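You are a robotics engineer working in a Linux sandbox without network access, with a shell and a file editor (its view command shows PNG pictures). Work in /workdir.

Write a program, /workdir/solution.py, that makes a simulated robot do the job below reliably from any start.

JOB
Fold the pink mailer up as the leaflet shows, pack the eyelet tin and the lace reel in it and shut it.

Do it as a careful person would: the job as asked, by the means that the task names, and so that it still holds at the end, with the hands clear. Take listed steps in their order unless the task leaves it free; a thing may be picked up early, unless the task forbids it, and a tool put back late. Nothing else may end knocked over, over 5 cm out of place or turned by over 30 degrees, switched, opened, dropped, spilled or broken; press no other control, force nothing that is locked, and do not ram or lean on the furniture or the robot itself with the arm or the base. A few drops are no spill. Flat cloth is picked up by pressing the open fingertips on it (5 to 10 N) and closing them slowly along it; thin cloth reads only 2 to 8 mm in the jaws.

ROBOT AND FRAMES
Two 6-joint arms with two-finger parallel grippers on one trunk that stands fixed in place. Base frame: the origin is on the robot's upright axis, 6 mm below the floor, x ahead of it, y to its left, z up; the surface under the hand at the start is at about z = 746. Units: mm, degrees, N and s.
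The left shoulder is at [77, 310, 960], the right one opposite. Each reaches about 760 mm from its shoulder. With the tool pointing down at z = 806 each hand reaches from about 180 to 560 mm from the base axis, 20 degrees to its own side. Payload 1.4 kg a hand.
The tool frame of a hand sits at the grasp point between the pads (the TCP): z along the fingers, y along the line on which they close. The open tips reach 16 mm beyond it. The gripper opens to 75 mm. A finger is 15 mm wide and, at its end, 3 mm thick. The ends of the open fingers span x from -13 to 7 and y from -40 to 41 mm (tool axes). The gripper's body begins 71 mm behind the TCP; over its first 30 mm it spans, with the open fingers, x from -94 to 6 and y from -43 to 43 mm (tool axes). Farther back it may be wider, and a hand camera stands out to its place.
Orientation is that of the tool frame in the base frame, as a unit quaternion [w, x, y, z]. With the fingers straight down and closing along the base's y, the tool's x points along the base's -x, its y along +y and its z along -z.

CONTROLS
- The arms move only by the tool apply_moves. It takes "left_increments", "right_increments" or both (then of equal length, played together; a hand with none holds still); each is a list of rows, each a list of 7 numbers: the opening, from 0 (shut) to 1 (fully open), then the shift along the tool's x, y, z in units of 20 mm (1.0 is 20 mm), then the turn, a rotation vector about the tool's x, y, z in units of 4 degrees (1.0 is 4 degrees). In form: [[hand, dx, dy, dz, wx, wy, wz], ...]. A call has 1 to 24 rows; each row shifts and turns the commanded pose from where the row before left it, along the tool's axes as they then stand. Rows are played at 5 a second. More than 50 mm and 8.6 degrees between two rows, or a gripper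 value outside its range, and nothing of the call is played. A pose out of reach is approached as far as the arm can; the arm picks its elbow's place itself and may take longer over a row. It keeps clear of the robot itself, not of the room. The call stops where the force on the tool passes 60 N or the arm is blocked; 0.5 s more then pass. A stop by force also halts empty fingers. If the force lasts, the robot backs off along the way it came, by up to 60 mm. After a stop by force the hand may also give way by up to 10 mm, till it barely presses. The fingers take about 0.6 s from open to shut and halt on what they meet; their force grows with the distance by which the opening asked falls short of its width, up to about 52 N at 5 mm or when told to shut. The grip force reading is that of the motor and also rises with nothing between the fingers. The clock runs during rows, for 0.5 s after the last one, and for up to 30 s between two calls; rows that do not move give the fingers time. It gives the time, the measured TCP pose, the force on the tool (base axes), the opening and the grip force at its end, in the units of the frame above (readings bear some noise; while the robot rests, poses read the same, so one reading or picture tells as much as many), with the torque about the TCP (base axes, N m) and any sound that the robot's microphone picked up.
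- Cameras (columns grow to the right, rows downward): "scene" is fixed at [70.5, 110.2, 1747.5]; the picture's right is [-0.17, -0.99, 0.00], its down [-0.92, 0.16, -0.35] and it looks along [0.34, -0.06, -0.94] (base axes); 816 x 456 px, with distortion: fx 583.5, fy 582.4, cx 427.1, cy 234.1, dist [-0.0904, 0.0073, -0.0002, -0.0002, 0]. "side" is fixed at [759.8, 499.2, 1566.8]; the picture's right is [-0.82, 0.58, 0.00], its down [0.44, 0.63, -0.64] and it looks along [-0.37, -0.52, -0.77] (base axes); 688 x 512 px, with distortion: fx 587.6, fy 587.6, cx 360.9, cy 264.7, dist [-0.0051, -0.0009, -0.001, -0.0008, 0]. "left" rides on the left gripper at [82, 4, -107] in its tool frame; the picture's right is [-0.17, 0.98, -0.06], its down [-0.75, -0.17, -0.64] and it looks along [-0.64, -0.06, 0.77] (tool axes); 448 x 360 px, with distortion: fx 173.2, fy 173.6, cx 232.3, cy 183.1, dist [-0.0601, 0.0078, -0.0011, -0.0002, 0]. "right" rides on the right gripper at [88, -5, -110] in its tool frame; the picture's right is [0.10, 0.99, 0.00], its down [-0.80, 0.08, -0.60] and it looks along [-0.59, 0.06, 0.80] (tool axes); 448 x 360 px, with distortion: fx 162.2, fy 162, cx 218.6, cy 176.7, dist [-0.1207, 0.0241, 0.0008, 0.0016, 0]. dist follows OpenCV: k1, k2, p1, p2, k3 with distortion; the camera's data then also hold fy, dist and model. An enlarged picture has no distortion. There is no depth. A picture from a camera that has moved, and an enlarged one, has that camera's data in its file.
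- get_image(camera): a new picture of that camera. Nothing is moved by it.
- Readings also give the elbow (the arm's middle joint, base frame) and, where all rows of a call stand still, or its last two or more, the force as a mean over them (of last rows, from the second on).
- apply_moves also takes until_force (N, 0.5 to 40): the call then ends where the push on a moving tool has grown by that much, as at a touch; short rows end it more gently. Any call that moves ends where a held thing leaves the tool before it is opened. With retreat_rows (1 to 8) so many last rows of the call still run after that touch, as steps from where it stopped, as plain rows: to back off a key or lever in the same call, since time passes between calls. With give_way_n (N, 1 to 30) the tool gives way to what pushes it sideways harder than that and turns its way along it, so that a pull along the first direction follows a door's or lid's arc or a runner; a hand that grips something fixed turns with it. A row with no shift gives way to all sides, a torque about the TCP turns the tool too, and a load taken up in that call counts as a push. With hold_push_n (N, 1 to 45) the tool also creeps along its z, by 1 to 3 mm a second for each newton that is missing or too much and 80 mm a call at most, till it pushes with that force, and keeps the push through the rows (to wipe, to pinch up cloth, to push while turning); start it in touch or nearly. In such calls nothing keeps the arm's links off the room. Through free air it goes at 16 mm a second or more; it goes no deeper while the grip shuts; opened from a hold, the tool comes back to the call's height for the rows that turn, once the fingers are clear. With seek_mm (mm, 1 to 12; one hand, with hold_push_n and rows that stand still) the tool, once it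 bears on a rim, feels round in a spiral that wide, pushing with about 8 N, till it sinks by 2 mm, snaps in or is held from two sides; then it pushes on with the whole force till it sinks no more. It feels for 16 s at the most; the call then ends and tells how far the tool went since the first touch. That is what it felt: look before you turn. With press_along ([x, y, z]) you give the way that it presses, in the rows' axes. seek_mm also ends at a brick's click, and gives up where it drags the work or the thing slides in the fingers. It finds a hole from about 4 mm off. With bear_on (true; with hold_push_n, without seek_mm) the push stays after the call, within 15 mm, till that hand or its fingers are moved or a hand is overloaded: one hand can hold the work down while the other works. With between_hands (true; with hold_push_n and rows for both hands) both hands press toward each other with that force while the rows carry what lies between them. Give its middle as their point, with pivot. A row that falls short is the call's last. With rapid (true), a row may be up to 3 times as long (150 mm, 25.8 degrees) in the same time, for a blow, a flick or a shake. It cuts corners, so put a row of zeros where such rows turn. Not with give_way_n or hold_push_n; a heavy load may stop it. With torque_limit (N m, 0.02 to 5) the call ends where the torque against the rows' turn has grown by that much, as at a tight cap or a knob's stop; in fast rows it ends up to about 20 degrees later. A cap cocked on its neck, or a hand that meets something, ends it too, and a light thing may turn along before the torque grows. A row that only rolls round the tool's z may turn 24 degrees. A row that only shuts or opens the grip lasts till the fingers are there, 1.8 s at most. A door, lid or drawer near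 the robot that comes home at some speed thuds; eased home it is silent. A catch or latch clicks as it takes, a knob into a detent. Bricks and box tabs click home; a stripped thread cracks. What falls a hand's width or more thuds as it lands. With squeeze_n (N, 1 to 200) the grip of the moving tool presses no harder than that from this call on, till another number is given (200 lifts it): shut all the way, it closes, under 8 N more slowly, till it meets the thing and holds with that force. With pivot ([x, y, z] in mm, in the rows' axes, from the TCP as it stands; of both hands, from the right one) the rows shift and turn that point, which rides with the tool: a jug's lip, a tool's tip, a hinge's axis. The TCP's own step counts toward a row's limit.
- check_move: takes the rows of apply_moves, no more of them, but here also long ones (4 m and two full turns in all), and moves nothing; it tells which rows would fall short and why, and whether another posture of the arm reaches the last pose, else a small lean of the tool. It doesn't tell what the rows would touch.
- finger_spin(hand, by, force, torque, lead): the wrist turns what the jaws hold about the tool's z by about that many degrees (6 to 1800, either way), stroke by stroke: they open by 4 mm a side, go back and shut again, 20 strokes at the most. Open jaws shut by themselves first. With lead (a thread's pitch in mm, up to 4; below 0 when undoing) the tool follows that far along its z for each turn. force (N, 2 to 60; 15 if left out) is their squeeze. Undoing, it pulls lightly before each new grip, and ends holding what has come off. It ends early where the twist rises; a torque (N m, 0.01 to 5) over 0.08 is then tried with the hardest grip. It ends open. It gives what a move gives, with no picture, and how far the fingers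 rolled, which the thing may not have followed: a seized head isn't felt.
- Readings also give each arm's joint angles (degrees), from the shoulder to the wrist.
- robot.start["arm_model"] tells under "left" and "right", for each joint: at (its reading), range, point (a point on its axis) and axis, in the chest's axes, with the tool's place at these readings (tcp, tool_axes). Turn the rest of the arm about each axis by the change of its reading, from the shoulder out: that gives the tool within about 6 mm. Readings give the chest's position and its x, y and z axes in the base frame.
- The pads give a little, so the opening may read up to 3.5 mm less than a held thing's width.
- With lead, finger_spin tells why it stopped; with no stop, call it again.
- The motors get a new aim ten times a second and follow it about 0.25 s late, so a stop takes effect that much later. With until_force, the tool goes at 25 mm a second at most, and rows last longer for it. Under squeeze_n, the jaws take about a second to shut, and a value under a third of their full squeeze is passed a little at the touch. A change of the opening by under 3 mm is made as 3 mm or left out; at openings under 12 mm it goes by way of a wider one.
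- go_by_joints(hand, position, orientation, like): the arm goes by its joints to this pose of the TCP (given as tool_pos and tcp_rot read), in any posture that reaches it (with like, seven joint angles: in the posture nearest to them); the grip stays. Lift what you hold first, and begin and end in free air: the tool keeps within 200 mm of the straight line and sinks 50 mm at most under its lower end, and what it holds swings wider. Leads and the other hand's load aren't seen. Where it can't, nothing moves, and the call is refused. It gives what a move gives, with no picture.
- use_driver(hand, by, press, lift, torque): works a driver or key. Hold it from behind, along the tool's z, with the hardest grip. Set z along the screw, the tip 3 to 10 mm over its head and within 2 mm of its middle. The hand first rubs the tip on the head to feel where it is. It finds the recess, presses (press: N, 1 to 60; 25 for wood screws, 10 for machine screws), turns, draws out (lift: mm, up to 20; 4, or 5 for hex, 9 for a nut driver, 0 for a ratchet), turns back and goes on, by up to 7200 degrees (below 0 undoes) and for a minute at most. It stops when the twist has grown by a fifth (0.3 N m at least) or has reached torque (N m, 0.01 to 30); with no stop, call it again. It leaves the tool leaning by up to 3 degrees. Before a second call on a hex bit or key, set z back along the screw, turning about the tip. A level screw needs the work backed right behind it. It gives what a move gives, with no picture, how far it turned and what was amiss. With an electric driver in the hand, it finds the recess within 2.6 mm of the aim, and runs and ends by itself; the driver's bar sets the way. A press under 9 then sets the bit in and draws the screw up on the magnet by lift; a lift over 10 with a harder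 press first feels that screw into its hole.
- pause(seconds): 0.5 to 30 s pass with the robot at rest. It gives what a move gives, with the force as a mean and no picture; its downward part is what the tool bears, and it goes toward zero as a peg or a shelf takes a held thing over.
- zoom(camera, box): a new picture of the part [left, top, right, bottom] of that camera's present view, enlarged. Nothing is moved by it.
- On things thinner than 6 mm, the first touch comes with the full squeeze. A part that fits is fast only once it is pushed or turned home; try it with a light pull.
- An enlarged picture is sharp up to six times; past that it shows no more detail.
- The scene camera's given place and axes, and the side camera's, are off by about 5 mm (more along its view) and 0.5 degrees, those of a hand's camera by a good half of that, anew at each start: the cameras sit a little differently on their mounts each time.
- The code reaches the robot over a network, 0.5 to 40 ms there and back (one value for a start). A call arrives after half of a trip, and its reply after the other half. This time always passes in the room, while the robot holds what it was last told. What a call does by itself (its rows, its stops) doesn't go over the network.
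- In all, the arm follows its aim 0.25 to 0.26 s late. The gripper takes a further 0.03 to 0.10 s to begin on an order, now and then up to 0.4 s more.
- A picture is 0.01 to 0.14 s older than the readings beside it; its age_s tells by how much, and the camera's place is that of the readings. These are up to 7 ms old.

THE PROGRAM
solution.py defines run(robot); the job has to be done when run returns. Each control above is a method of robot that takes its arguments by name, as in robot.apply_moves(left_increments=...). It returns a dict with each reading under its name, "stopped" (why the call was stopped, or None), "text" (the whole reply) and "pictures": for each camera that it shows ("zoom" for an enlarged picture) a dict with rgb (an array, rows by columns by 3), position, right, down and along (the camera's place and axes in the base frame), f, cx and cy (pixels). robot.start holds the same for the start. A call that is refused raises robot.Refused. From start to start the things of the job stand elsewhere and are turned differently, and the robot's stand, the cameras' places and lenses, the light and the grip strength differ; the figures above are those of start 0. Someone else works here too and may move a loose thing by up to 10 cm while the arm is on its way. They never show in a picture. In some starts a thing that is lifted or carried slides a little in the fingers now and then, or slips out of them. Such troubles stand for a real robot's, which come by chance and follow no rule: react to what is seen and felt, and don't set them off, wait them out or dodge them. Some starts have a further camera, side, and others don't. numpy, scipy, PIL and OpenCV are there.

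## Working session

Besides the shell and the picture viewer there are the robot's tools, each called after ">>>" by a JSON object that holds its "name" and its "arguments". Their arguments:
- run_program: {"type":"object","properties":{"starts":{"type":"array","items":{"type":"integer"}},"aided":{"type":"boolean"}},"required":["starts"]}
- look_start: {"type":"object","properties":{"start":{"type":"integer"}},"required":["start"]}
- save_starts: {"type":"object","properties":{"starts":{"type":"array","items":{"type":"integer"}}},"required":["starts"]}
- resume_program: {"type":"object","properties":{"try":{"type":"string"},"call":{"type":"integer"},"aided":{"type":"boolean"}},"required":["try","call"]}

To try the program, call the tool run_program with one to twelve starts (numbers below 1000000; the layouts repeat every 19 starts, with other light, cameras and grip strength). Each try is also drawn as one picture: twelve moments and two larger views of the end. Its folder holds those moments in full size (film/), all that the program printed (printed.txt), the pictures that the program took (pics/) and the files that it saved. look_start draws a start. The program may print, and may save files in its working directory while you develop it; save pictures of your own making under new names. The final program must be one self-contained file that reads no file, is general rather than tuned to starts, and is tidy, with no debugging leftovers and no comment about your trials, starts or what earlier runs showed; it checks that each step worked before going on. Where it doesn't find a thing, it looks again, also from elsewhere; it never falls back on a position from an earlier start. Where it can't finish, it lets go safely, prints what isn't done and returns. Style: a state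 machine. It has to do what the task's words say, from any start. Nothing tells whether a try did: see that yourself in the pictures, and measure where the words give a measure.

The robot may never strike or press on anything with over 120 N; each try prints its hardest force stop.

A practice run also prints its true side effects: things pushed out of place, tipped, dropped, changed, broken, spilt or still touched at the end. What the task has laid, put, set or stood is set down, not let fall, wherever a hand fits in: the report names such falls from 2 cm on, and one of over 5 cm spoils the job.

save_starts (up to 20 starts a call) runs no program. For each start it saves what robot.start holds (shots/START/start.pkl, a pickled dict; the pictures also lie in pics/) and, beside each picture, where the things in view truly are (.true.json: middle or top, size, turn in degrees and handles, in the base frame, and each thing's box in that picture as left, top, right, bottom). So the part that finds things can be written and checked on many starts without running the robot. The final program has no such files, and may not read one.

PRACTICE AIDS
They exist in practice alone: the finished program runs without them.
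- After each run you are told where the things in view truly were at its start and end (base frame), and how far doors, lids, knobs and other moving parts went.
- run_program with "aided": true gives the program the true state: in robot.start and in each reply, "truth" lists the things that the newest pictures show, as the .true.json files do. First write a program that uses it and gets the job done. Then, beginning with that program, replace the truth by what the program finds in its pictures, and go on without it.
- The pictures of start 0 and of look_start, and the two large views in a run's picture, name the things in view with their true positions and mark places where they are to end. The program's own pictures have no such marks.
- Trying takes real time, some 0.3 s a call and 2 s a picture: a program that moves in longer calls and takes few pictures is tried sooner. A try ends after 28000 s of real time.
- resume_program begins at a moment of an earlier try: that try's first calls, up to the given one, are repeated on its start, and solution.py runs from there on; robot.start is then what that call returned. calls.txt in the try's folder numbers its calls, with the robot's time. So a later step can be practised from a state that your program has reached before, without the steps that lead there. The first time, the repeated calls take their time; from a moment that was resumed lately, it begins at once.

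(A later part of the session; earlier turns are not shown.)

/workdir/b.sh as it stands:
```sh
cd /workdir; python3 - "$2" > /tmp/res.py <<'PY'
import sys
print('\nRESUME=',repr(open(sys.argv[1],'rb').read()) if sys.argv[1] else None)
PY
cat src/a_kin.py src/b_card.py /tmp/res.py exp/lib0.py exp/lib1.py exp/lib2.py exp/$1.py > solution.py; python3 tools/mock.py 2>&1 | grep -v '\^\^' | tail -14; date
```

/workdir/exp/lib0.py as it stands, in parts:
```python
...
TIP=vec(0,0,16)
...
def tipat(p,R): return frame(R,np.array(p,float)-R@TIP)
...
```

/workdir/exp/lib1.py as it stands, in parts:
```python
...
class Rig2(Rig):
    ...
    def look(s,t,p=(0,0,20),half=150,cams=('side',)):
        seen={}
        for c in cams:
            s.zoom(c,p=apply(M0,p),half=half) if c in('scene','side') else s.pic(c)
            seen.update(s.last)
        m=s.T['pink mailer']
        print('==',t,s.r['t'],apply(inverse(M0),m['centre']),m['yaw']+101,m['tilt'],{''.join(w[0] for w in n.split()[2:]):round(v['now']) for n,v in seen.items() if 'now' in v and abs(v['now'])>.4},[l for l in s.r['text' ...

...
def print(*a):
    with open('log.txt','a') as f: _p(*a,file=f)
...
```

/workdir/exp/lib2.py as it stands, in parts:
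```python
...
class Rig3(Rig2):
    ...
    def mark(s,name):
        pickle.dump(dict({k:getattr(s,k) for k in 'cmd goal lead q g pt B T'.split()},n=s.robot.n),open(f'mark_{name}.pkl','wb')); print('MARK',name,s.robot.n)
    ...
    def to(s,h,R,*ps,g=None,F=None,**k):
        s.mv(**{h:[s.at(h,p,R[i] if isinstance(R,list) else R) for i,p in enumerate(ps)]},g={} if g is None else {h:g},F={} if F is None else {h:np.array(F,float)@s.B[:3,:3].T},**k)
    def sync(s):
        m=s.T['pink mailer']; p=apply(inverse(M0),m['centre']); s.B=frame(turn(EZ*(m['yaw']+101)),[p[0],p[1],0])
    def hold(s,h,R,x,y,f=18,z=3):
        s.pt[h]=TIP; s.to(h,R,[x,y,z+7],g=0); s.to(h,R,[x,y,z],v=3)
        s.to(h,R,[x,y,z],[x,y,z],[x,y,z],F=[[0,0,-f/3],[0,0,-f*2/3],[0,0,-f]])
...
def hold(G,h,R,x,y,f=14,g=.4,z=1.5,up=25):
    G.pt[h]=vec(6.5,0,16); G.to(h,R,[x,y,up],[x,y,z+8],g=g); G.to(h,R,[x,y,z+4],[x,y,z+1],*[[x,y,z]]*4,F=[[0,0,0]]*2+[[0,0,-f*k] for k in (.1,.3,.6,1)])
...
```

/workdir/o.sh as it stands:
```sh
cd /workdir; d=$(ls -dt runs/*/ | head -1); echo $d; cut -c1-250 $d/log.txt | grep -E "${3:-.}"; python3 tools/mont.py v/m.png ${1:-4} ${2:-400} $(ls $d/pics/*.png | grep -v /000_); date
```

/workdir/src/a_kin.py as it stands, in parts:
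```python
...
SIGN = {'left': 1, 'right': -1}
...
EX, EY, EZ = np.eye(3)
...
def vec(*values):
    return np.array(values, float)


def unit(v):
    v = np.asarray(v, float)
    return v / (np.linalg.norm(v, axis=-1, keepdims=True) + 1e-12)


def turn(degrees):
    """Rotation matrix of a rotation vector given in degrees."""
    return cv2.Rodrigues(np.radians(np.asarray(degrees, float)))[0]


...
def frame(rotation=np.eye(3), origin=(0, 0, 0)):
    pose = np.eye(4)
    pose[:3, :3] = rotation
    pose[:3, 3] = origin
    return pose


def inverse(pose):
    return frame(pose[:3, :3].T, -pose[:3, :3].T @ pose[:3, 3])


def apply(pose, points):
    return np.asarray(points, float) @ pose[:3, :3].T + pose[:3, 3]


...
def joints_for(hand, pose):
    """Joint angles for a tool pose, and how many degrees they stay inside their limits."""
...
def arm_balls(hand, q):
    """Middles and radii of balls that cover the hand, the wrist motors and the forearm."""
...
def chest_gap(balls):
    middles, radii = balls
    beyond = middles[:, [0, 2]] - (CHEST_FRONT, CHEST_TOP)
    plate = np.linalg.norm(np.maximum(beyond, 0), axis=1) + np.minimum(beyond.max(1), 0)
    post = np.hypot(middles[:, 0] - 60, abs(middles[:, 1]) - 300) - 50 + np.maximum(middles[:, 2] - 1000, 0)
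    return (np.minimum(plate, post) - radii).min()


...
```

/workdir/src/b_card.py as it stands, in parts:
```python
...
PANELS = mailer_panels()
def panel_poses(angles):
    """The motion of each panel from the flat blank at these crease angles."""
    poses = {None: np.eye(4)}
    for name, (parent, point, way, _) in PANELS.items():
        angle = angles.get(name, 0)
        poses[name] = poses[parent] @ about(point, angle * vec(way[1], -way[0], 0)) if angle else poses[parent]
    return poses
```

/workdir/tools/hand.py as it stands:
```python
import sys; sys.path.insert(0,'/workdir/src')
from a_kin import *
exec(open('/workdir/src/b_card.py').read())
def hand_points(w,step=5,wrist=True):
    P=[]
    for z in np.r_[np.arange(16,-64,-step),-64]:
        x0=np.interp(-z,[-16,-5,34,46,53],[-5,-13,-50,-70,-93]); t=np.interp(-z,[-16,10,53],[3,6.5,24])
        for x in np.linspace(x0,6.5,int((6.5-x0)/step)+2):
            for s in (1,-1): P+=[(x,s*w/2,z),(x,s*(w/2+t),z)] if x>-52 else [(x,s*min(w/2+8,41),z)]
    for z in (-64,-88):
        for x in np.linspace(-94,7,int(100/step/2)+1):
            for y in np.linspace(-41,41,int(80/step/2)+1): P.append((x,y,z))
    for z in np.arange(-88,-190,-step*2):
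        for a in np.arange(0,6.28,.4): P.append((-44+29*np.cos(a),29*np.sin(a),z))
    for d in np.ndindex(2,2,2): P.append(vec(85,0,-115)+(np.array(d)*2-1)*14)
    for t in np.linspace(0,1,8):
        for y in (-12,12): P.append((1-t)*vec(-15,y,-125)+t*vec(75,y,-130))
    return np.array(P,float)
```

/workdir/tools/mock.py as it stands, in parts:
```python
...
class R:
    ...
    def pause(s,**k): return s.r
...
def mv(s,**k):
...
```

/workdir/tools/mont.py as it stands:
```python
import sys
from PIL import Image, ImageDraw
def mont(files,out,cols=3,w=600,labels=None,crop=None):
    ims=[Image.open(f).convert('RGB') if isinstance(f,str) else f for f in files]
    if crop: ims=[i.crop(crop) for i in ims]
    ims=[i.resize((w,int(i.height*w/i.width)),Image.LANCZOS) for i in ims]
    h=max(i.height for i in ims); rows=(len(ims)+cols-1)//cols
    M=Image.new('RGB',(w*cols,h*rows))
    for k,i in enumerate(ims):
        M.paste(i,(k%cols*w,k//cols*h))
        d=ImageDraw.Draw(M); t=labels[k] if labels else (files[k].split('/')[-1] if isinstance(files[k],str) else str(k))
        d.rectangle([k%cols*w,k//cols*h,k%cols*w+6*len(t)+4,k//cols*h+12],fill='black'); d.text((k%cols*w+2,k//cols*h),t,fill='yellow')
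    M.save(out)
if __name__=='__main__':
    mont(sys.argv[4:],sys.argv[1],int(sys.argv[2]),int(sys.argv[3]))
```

```bash
cd /workdir && sh o.sh 6 280
```

```text
runs/023_start0/
== start 9.5 [-0.  0.  0.] 0.0 0 {} 
down r goal [  78.  -124.    -2.5] tip [  79.2 -124.4   -2.3] F [-2.1 -1.8  7.4] w 0.0
push r goal [  78. -118.   -3.] tip [  78.7 -118.1   -1.7] F [-0.1 -5.6  7. ] w 0.0
 lift 18 20 r 41.9 true 19.6
 lift 38 37 r 41.3 true 36.3
== rel 19.3 [-0.  0.  0.] 0.0 0 {'rbe': 13} 
== held 25.0 [ 0.2 -1.   0. ] 0.0 0 {'rbe': 13} 
MARK ear 19
under r goal [  78. -114.    1.] tip [  77.9 -115.9    0.9] F [-2.2 -1.2  2.1] w 0.0
== under 30.0 [ 0.2 -1.   0. ] 0.0 0 {'rbe': 13} 
root r goal [ 94. -82.   2.] tip [ 94.1 -83.3   1.2] F [-5.4 -2.9  3.9] w 0.0
== root 33.5 [1.  0.2 0. ] 1.0 0 {'rbe': 45} 
raise r goal [ 91.5 -75.   18.5] tip [ 98.3 -75.5  23.6] F [ 0.9 -1.6  1.7] w 0.0
== raise 35.0 [3.7 1.7 0. ] 3.0 0 {'rbe': 77, 'low': 1, 'lfe': 1, 'bw': 1} 
raise r goal [ 87.2 -62.   31.8] tip [ 85.7 -60.6  35.8] F [ 2.6 -0.6 -3. ] w 0.0
== raise 36.5 [3.7 1.7 0. ] 3.0 0 {'rbe': 105, 'low': 1, 'lfe': 1, 'bw': 1} 
raise r goal [ 59.7 -58.   53.5] tip [ 50.5 -57.   54.5] F [ 1.5  1.  -3. ] w 0.0
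== raise 38.7 [3.7 1.7 0. ] 3.0 0 {'rbe': 54, 'low': 1, 'lfe': 1} 
MARK raised 31
== held 45.8 [3.9 0.8 0. ] 3.0 0 {'rbe': 51, 'lfe': 1} 
fold r goal [ -5. -50.   3.] tip [ -3.8 -53.6   2. ] F [-1.6 -5.   9.6] w 0.0
== fold 53.3 [4.7 1.9 0. ] 3.0 0 {'rbe': 51, 'lfe': 1} 
== rel 56.5 [4.7 1.9 0. ] 3.0 0 {'rbe': 53, 'lfe': 1} 
fold r goal [ -5. -50.   3.] tip [ -5.6 -53.    1.9] F [ 0.1 -2.2  5.3] w 0.0
== fold 62.0 [4.7 1.9 0. ] 3.0 0 {'rbe': 53, 'lfe': 1} 
== rel 80.8 [4.7 1.9 0. ] 3.0 0 {'rbe': 54, 'lfe': 1} 
fold r goal [ -5. -50.   3.] tip [ -4.2 -52.8   1.9] F [ 2.3 -2.3  6.3] w 0.0
== fold 86.4 [4.7 1.9 0. ] 3.0 0 {'rbe': 54, 'lfe': 1} 
== rel 120.2 [4.7 1.9 0. ] 3.0 0 {'rbe': 54, 'lfe': 1} 
MARK back 55
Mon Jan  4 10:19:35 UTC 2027
```

View /workdir/v/m.png

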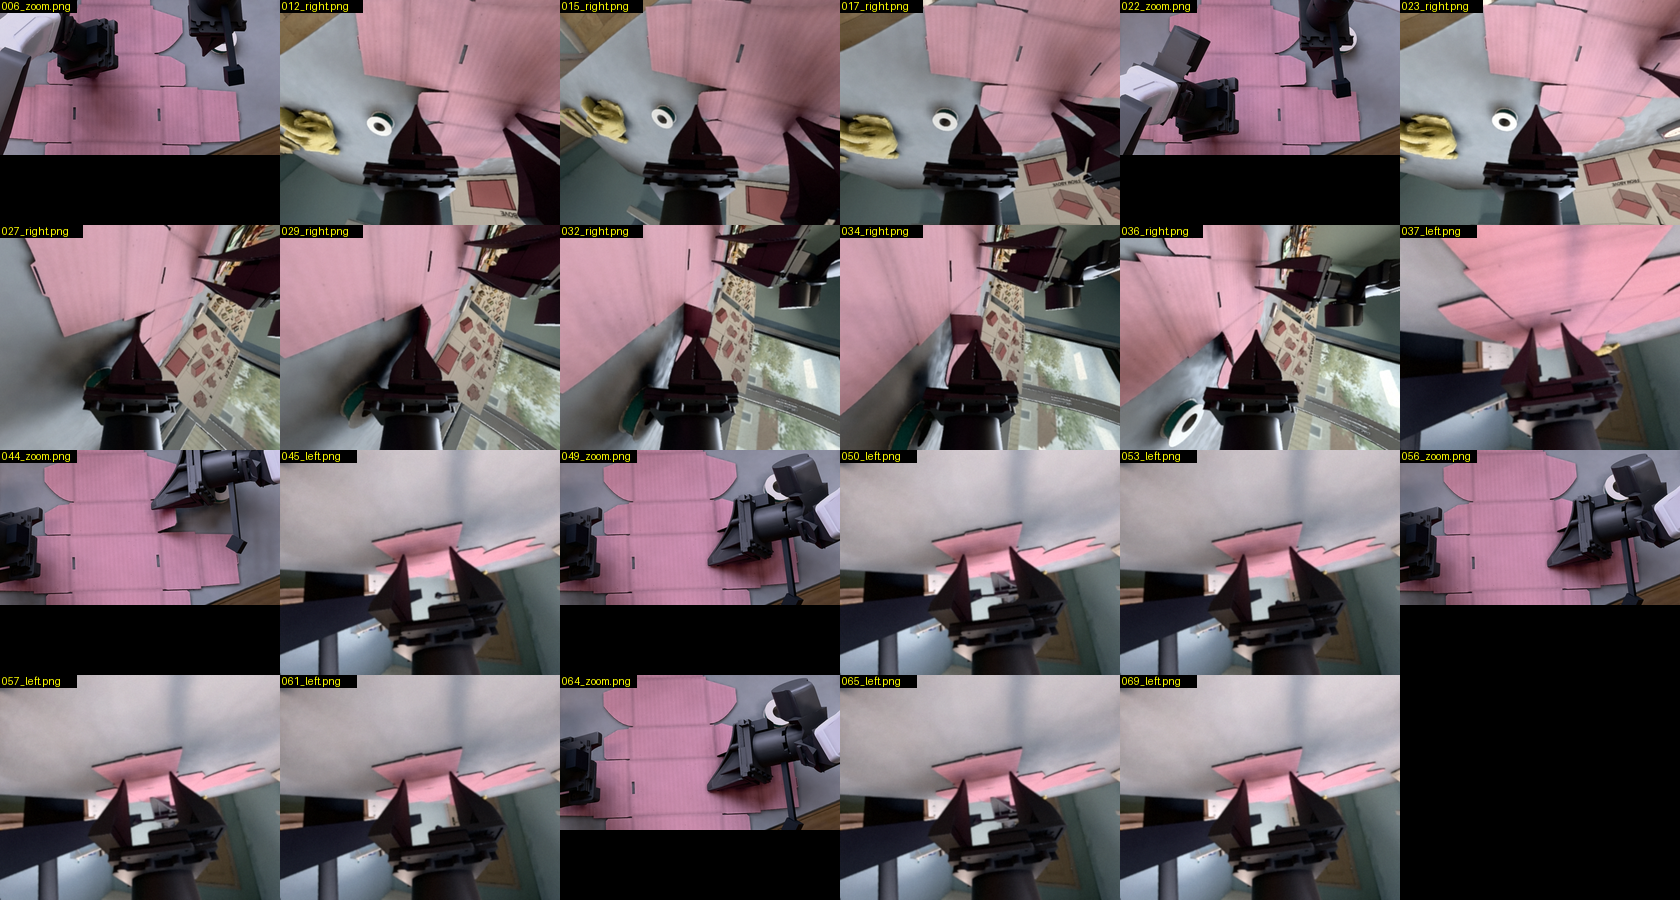

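```bash
cd /workdir; cat >> tools/hand.py <<'EOF'
def poly_dist(P,O):
    """distance of points to a slab"""
    a=O[:,:2]; b=np.roll(a,-1,0); p=P[:,None,:2]; t=np.clip(((p-a)*(b-a)).sum(-1)/((b-a)**2).sum(-1),0,1)
    d=np.linalg.norm(p-a-t[...,None]*(b-a),axis=-1).min(1)
    with np.errstate(all='ignore'): ins=(((a[:,1]>p[...,1])!=(b[:,1]>p[...,1]))&(p[...,0]<(b[:,0]-a[:,0])*(p[...,1]-a[:,1])/(b[:,1]-a[:,1])+a[:,0])).sum(1)%2==1
    return np.hypot(d*~ins,P[:,2])-1.5
_hp={}
def gaps(pose,w,angles,skip=(),tip=8,lim=12):
    if w not in _hp: _hp[w]=hand_points(w,4)
    L=_hp[w]; P=apply(pose,L); o={}; pp=panel_poses(angles)
    for n,(par,_,_,O) in PANELS.items():
        k=L[:,2]<(-30 if n in skip else tip); d=poly_dist(apply(inverse(pp[n]),P[k]),O); 
        if d.min()<lim: o[n]=round(d.min())
    o['low']=round(P[L[:,2]<-45,2].min())
    return o
def reach(h,pose,places=((350,0,0),(430,0,0),(380,80,15),(380,-80,-15))):
    o=[]
    for x,y,a in places:
        q,m=joints_for(h,frame(turn(a*EZ),(x,y,742))@pose); o.append((round(m),round(min(99,chest_gap(arm_balls(h,q))))))
    return o
def sind(a): return np.sin(np.radians(a))
def cosd(a): return np.cos(np.radians(a))
def aim(z,x):
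    z=unit(z); x=unit(np.array(x,float)-z*(z@x)); return np.column_stack([x,np.cross(z,x),z])
def S(h,t,lean=0):
    s=SIGN[h]; return turn(-lean*EY)@aim([0,-s*sind(t),-cosd(t)],[0,s,0])
def T(h,t,side=0):
    s=SIGN[h]; return turn(-s*side*EX)@aim([sind(t),0,-cosd(t)],[-1,0,0])
def at(p,R,pt=(0,0,16)): return frame(R,np.array(p,float)-R@vec(*pt))
EOF
cd tools; python3 - <<'EOF'
from hand import *
for th,ph,ps in [(0,35,0),(20,35,0),(40,35,10),(40,35,30),(60,35,30),(60,35,45),(60,15,30),(90,35,45),(90,35,60),(90,0,35),(90,0,45),(120,0,45),(140,0,45)]:
    A={'back':th,'right back ear':ph}; p=panel_poses(A)['right back ear']@at([80,-102,0],turn(ps*EZ)@T('right',0,90))
    print(th,ph,ps,gaps(p,3,A,('right back ear',)),reach('right',p))
EOF
```

```text
0 35 0 {'low': 28} [(34, 99), (21, 99), (1, 99), (34, 99)]
20 35 0 {'low': 34} [(37, 99), (36, 99), (35, 99), (37, 99)]
40 35 10 {'low': 32} [(39, 99), (38, 99), (37, 99), (39, 99)]
40 35 30 {'right wing': 11, 'low': 60} [(43, 99), (22, 99), (3, 99), (43, 99)]
60 35 30 {'right wing': 11, 'low': 49} [(48, 99), (47, 99), (46, 99), (42, 99)]
60 35 45 {'right wing': -1, 'low': 74} [(55, 99), (35, 99), (17, 99), (55, 99)]
60 15 30 {'right wing': 1, 'low': 20} [(32, 99), (31, 99), (15, 99), (32, 99)]
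90 35 45 {'right wing': -1, 'low': 44} [(34, 99), (53, 99), (61, 99), (25, 99)]
90 35 60 {'lid': -1, 'flap': 6, 'right wing': -1, 'low': 83} [(48, 99), (69, 99), (60, 99), (39, 99)]
90 0 35 {'right wing': 0, 'low': 17} [(35, 99), (34, 99), (34, 99), (35, 99)]
90 0 45 {'right wing': -2, 'low': 44} [(45, 99), (45, 99), (37, 99), (46, 99)]
120 0 45 {'right wing': -2, 'low': 31} [(25, 99), (44, 99), (42, 99), (16, 82)]
140 0 45 {'right wing': -1, 'low': 17} [(2, 38), (22, 99), (30, 99), (-12, 25)]
```

```bash
cd /workdir && cat > exp/e12.py <<'EOF'
def run(robot):
    G=Rig3(robot); l,r='left','right'
    L=lambda t,c=('right',):G.look(t,(60,-40,30),130,c)
    G.pt[r]=TIP; x=80; RL=S(l,38)
    RR=T(r,0,52); G.pt[r]=vec(0,-13,16); G.to(r,RR,[x,-140,30],[x,-130,4],g=.3); G.to(r,RR,[x,-112,1],v=3,say='under'); L('under')
    G.pt[r]=TIP
    E=lambda th,ph,ps,y=-93,z=0:G.B@panel_poses({'back':th,'right back ear':ph})['right back ear']@tipat([x,y,z],turn(ps*EZ)@T(r,0,90))
    G.mv(right=[E(0,35,0,-105,0),E(0,35,0,-93,0)],v=5,say='in'); G.mv(right=[E(0,35,0)],g={r:5/75},hold=2,say='fork'); L('fork')
    for an in ((5,10,15,20),(30,40),(50,60,70)):
        G.mv(right=[E(a,35,max(0,a-20)*.65) for a in an],v=6,F={r:[turn(-a*EY)@vec(0,.7,1)*(1+a/20) for a in an]},say='up'); L('up',('right','left'))
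    G.mv(right=[E(a,35,max(0,a-20)*.65) for a in (60,50,40,30)],v=9); G.mv(right=[E(30,35,6)]*2+[E(30,35,6,-135)],g={r:.3}); L('out',('right','scene'))
    G.mark('raised')
    W=lambda a,rad,y:[49+rad*cosd(a)+6*sind(a),y,rad*sind(a)-3*cosd(a)]
    if G.T['pink mailer back wall']['now']<15 and hasattr(robot,'finger_spin'): return
    a=G.T.get('pink mailer back wall',{'now':25})['now']
    G.to(r,T(r,0,65),[125,-140,30],[125,-135,22],[120,-62,22]); L('beneath')
    K=[(45,65,-58,70),(60,54,-58,70),(75,52,-58,65),(85,54,-58,60)]
    G.to(r,[T(r,0,k[3]) for k in K],*[W(*k[:3]) for k in K],v=6,say='raise',F=[[-2*sind(k[0]),0,2*cosd(k[0])] for k in K]); L('raise',('right','left'))
    G.to(r,T(r,0,65),W(60,54,-60),W(30,54,-60)); G.release(l,f=14); hold(G,l,RL,0,160,g=.8); L('held',('scene','right')); G.sync()
    RR=T(r,0,55)
    for wait in (0,15,30):
        an=range(40 if not wait else 70,181,10)
        G.to(r,RR,*[W(a,54,-50) for a in an],v=9,say='fold',F=[[-3*sind(a),0,4*cosd(a)] for a in an]); L('fold',('scene','right'))
        if wait: G.r=G.robot.pause(seconds=wait)
        G.to(r,RR,*[W(a,54,-50) for a in range(180,59,-20)],v=15); L('rel',('right',))
    G.mark('back')
EOF
sh b.sh e12 runs/023_start0/mark_ear.pkl
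```

```text
WARN {'table right': -1} ["G.to(r,RR,*[W(a,54,-50) for a in an],v=9,say='fold',F=[[-3*sind(a),0,4"]
WARN {'table right': -1} ["G.to(r,RR,*[W(a,54,-50) for a in range(180,59,-20)],v=15); L('rel',('r"]
WARN {'table right': -1} ["G.to(r,RR,*[W(a,54,-50) for a in an],v=9,say='fold',F=[[-3*sind(a),0,4"]
WARN {'table right': -1} ["G.to(r,RR,*[W(a,54,-50) for a in range(180,59,-20)],v=15); L('rel',('r"]
WARN {'table right': -1} ["G.to(r,RR,*[W(a,54,-50) for a in an],v=9,say='fold',F=[[-3*sind(a),0,4"]
WARN {'table right': -1} ["G.to(r,RR,*[W(a,54,-50) for a in range(180,59,-20)],v=15); L('rel',('r"]
mock ok 22
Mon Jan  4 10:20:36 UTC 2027
```

>>> {"name": "resume_program", "arguments": {"try": "023_start0", "call": 19, "aided": true}}

```text
start 0: the program crashed; ended at 42 s after 18 calls; force stops 0; side effects: none; picture: runs/024_start0/film.png
truly, at the start (base frame, mm): pink mailer middle [334.0, -16.0, 748.0], turned -101.0 degrees; eyelet tin middle [511.0, 215.0, 754.0], turned -42.0 degrees; pink mailer inside top [338.0, -17.0, 749.0], turned -101.0 degrees; lace reel middle [435.0, -224.0, 755.0], turned 5.0 degrees; spacer strip middle [227.0, 436.0, 759.0], turned 12.0 degrees; board rest middle [239.0, 494.0, 752.0], turned -6.0 degrees; spacer strip middle [240.0, 534.0, 759.0], turned -12.0 degrees; spacer strip middle [237.0, 389.0, 759.0], turned 12.0 degrees; pink mailer right inner wall middle [301.0, -189.0, 748.0], turned to -0.0 degrees (shut 90.0, open 0.0); pink mailer right wall top middle [307.0, -157.0, 748.0], turned to -0.0 degrees (shut 90.0, open 0.0); spacer strip middle [178.0, 485.0, 755.0], turned -26.0 degrees; pink mailer right back ear middle [393.0, -126.0, 748.0], turned to 0.0 degrees (shut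 90.0, open 0.0); pink mailer right outer wall middle [314.0, -124.0, 748.0], turned to -0.0 degrees (shut 90.0, open 0.0); book back board middle [359.0, 513.0, 769.0], turned -78.0 degrees; spacer strip middle [197.0, 577.0, 756.0], turned 12.0 degrees; pink mailer right lid wing middle [472.0, -134.0, 748.0], turned to 0.0 degrees (shut 90.0, open 0.0)
truly, at the end (base frame, mm): pink mailer middle [332.0, -16.0, 748.0], turned -100.0 degrees; eyelet tin middle [511.0, 215.0, 754.0], turned -42.0 degrees; pink mailer inside top [336.0, -17.0, 749.0], turned -100.0 degrees; lace reel middle [435.0, -224.0, 755.0], turned 5.0 degrees; pink mailer left outer wall middle [351.0, 91.0, 748.0], turned to 0.6 degrees (shut 90.0, open 0.0); pink mailer right back ear middle [389.0, -122.0, 764.0], turned to 24.4 degrees (shut 90.0, open 0.0); pink mailer right wall top middle [307.0, -157.0, 748.0], turned to -0.0 degrees (shut 90.0, open 0.0); pink mailer right outer wall middle [313.0, -124.0, 748.0], turned to 0.0 degrees (shut 90.0, open 0.0); pink mailer front wall middle [254.0, -2.0, 748.0], turned to 0.6 degrees (shut 90.0, open 0.0); pink mailer left front ear middle [272.0, 92.0, 749.0], turned to 1.4 degrees (shut 90.0, open 0.0); pink mailer right inner wall middle [302.0, -189.0, 748.0], turned to -0.0 degrees (shut 90.0, open 0.0); pink mailer left wall top middle [357.0, 124.0, 749.0], turned to 0.0 degrees (shut 90.0, open 0.0); pink mailer back wall middle [409.0, -30.0, 756.0], turned to 16.2 degrees (shut 90.0, open 0.0); pink mailer left back ear middle [425.0, 65.0, 756.0], turned to 0.0 degrees (shut 90.0, open 0.0); pink mailer right lid wing middle [467.0, -131.0, 778.0], turned to 0.0 degrees (shut 90.0, open 0.0); pink mailer left inner wall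 middle [363.0, 157.0, 749.0], turned to -0.0 degrees (shut 90.0, open 0.0)
truly, parts that move: pink mailer right inner wall turns from 90 (shut) to 0 (open) degrees: -0 at the start, -0 to -0 on the way, -0 at the end; pink mailer right wall top turns from 90 (shut) to 0 (open) degrees: -0 at the start, -0 to -0 on the way, -0 at the end; pink mailer right back ear turns from 90 (shut) to 0 (open) degrees: 0 at the start, 0 to 54.4 on the way, 24.4 at the end; pink mailer right outer wall turns from 90 (shut) to 0 (open) degrees: -0 at the start, -0 to 0.1 on the way, 0 at the end; pink mailer right lid wing turns from 90 (shut) to 0 (open) degrees: 0 at the start, 0 to 0 on the way, 0 at the end; pink mailer left back ear turns from 90 (shut) to 0 (open) degrees: 0 at the start, 0 to 0 on the way, 0 at the end; pink mailer back wall turns from 90 (shut) to 0 (open) degrees: -0 at the start, -0 to 42.4 on the way, 16.2 at the end; pink mailer left outer wall turns from 90 (shut) to 0 (open) degrees: -0 at the start, -0 to 2.2 on the way, 0.6 at the end
Traceback (most recent call last):
  File "solution.py", line 331, in run
    G.mv(right=[E(a,35,max(0,a-20)*.65) for a in (60,50,40,30)],v=9); G.mv(right=[E(30,35,6)]*2+[E(30,35,6,-135)],g={r:.3}); L('out',('right','scene'))
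                                                                                                                             ~^^^^^^^^^^^^^^^^^^^^^^^^^
  File "solution.py", line 323, in <lambda>
    L=lambda t,c=('right',):G.look(t,(60,-40,30),130,c)
                            ~~~~~~^^^^^^^^^^^^^^^^^^^^^
  File "solution.py", line 262, in look
    s.zoom(c,p=apply(M0,p),half=half) if c in('scene','side') else s.pic(c)
    ~~~~~~^^^^^^^^^^^^^^^^^^^^^^^^^^^
  File "solution.py", line 206, in zoom
    k=s.robot.start['pictures'][c]
      ~~~~~~~~~~~~~~~~~~~~~~~~~^^^
KeyError: 'scene'
```

```bash
cd /workdir && sh o.sh 6 280
```

```text
runs/024_start0/
under r goal [  80. -112.    1.] tip [  79.8 -112.3    1.5] F [-1.4 -1.1  1.5] w 22.1
== under 30.2 [ 0.2 -1.   0. ] 0.0 0 {'rbe': 14} 
in r goal [ 80.  -89.7  10.3] tip [ 81.2 -92.    9.7] F [-1.8 -1.9  2.8] w 22.1
fork r goal [ 80.  -89.7  10.3] tip [ 82.5 -91.   10.4] F [-0.7 -0.6  1.5] w 6.1
== fork 33.2 [ 0.2 -1.   0. ] 0.0 0 {'rbe': 32} 
up r goal [ 74.6 -89.7  20.3] tip [ 76.9 -89.1  21. ] F [ 4.7 -2.3 -5.1] w 5.4
== up 35.1 [2.  0.4 0. ] 3.0 0 {'rbe': 36, 'bw': 17} 
up r goal [ 66.1 -89.7  27.8] tip [ 69.3 -88.4  29.7] F [ 2.4 -1.4 -1.8] w 5.8
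== up 37.1 [3.9 0.8 0. ] 5.0 0 {'rbe': 45, 'low': 1, 'lfe': 1, 'bw': 26} 
up r goal [ 49.9 -89.7  32.7] tip [ 55.4 -84.3  39.9] F [ 6.5 -1.1 -1.4] w 8.0
== up 38.9 [3.9 0.8 3. ] 5.0 2 {'rbe': 54, 'low': 2, 'lfe': 2, 'bw': 42} 
TEXT ['stopped in row 6 (right hand): the held thing left the tool; the commanded pose is now the measured one']
STOPPED stopped in row 6 (right hand): the held thing left the tool; the commanded pose is now the measured one
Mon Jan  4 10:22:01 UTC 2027
```

View /workdir/v/m.png

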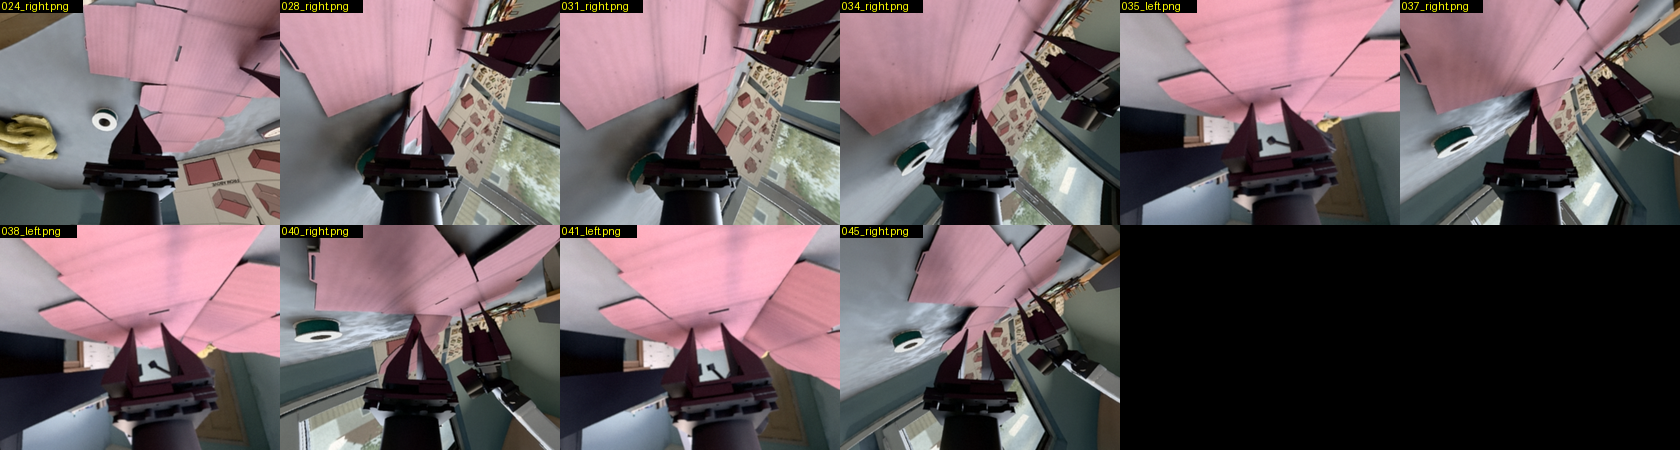

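```bash
cd /workdir && ls -la . src exp tools && cat b.sh o.sh
```

```text
.:
total 88
drwxr-xr-x 10 agent agent  4096 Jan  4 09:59 .
drwxr-xr-x 22 root  root   4096 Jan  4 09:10 ..
-rw-r--r--  1 agent agent   308 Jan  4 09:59 b.sh
drwxr-xr-x  2 agent agent  4096 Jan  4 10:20 exp
-rw-r--r--  1 agent agent   187 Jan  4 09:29 o.sh
drwxr-xr-x  2 agent agent  4096 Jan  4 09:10 pics
drwxr-xr-x 28 agent agent  4096 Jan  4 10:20 runs
drwxr-xr-x 21 agent agent  4096 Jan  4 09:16 shots
-rw-r--r--  1 agent agent 33079 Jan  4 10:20 solution.py
drwxr-xr-x  2 agent agent  4096 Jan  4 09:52 src
drwxr-xr-x  3 agent agent  4096 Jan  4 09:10 start0
drwxr-xr-x  2 agent agent  4096 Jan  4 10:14 tools
drwxr-xr-x  2 agent agent  4096 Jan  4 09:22 v

exp:
total 76
drwxr-xr-x  2 agent agent 4096 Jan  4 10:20 .
drwxr-xr-x 10 agent agent 4096 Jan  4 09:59 ..
-rw-r--r--  1 agent agent 1473 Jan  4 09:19 cal1.py
-rw-r--r--  1 agent agent 1503 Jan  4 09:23 carve.py
-rw-r--r--  1 agent agent 1045 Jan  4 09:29 e1.py
-rw-r--r--  1 agent agent 1375 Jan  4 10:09 e10.py
-rw-r--r--  1 agent agent 1316 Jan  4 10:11 e11.py
-rw-r--r--  1 agent agent 1950 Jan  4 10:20 e12.py
-rw-r--r--  1 agent agent 2167 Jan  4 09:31 e2.py
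-rw-r--r--  1 agent agent 1167 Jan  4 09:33 e3.py
-rw-r--r--  1 agent agent 1802 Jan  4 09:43 e4.py
-rw-r--r--  1 agent agent 2040 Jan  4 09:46 e5.py
-rw-r--r--  1 agent agent 1641 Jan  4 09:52 e6.py
-rw-r--r--  1 agent agent 2009 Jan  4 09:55 e7.py
-rw-r--r--  1 agent agent 1944 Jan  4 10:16 e8.py
-rw-r--r--  1 agent agent 1175 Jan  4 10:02 e9.py
-rw-r--r--  1 agent agent 2350 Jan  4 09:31 lib0.py
-rw-r--r--  1 agent agent 3787 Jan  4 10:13 lib1.py
-rw-r--r--  1 agent agent 3259 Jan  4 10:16 lib2.py

src:
total 20
drwxr-xr-x  2 agent agent 4096 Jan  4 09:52 .
drwxr-xr-x 10 agent agent 4096 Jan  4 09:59 ..
-rw-r--r--  1 agent agent 4654 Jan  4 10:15 a_kin.py
-rw-r--r--  1 agent agent 2415 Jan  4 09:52 b_card.py

tools:
total 60
drwxr-xr-x  2 agent agent 4096 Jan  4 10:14 .
drwxr-xr-x 10 agent agent 4096 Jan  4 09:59 ..
-rw-r--r--  1 agent agent 3343 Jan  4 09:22 flatfit.py
-rw-r--r--  1 agent agent 2469 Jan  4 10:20 hand.py
-rw-r--r--  1 agent agent 2231 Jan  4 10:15 mock.py
-rw-r--r--  1 agent agent  843 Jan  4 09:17 mont.py
-rw-r--r--  1 agent agent 1372 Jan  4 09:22 t1.py
-rw-r--r--  1 agent agent 1641 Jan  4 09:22 t2.py
-rw-r--r--  1 agent agent  809 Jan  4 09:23 t3.py
-rw-r--r--  1 agent agent 1250 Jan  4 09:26 t4.py
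-rw-r--r--  1 agent agent  616 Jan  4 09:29 t5.py
-rw-r--r--  1 agent agent 3211 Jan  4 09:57 t6.py
-rw-r--r--  1 agent agent  970 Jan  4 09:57 t7.py
-rw-r--r--  1 agent agent  775 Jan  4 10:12 t8.py
-rw-r--r--  1 agent agent 1058 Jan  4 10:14 t9.py
cd /workdir; python3 - "$2" > /tmp/res.py <<'PY'
import sys
print('\nRESUME=',repr(open(sys.argv[1],'rb').read()) if sys.argv[1] else None)
PY
cat src/a_kin.py src/b_card.py /tmp/res.py exp/lib0.py exp/lib1.py exp/lib2.py exp/$1.py > solution.py; python3 tools/mock.py 2>&1 | grep -v '\^\^' | tail -14; date
cd /workdir; d=$(ls -dt runs/*/ | head -1); echo $d; cut -c1-250 $d/log.txt | grep -E "${3:-.}"; python3 tools/mont.py v/m.png ${1:-4} ${2:-400} $(ls $d/pics/*.png | grep -v /000_); date
```

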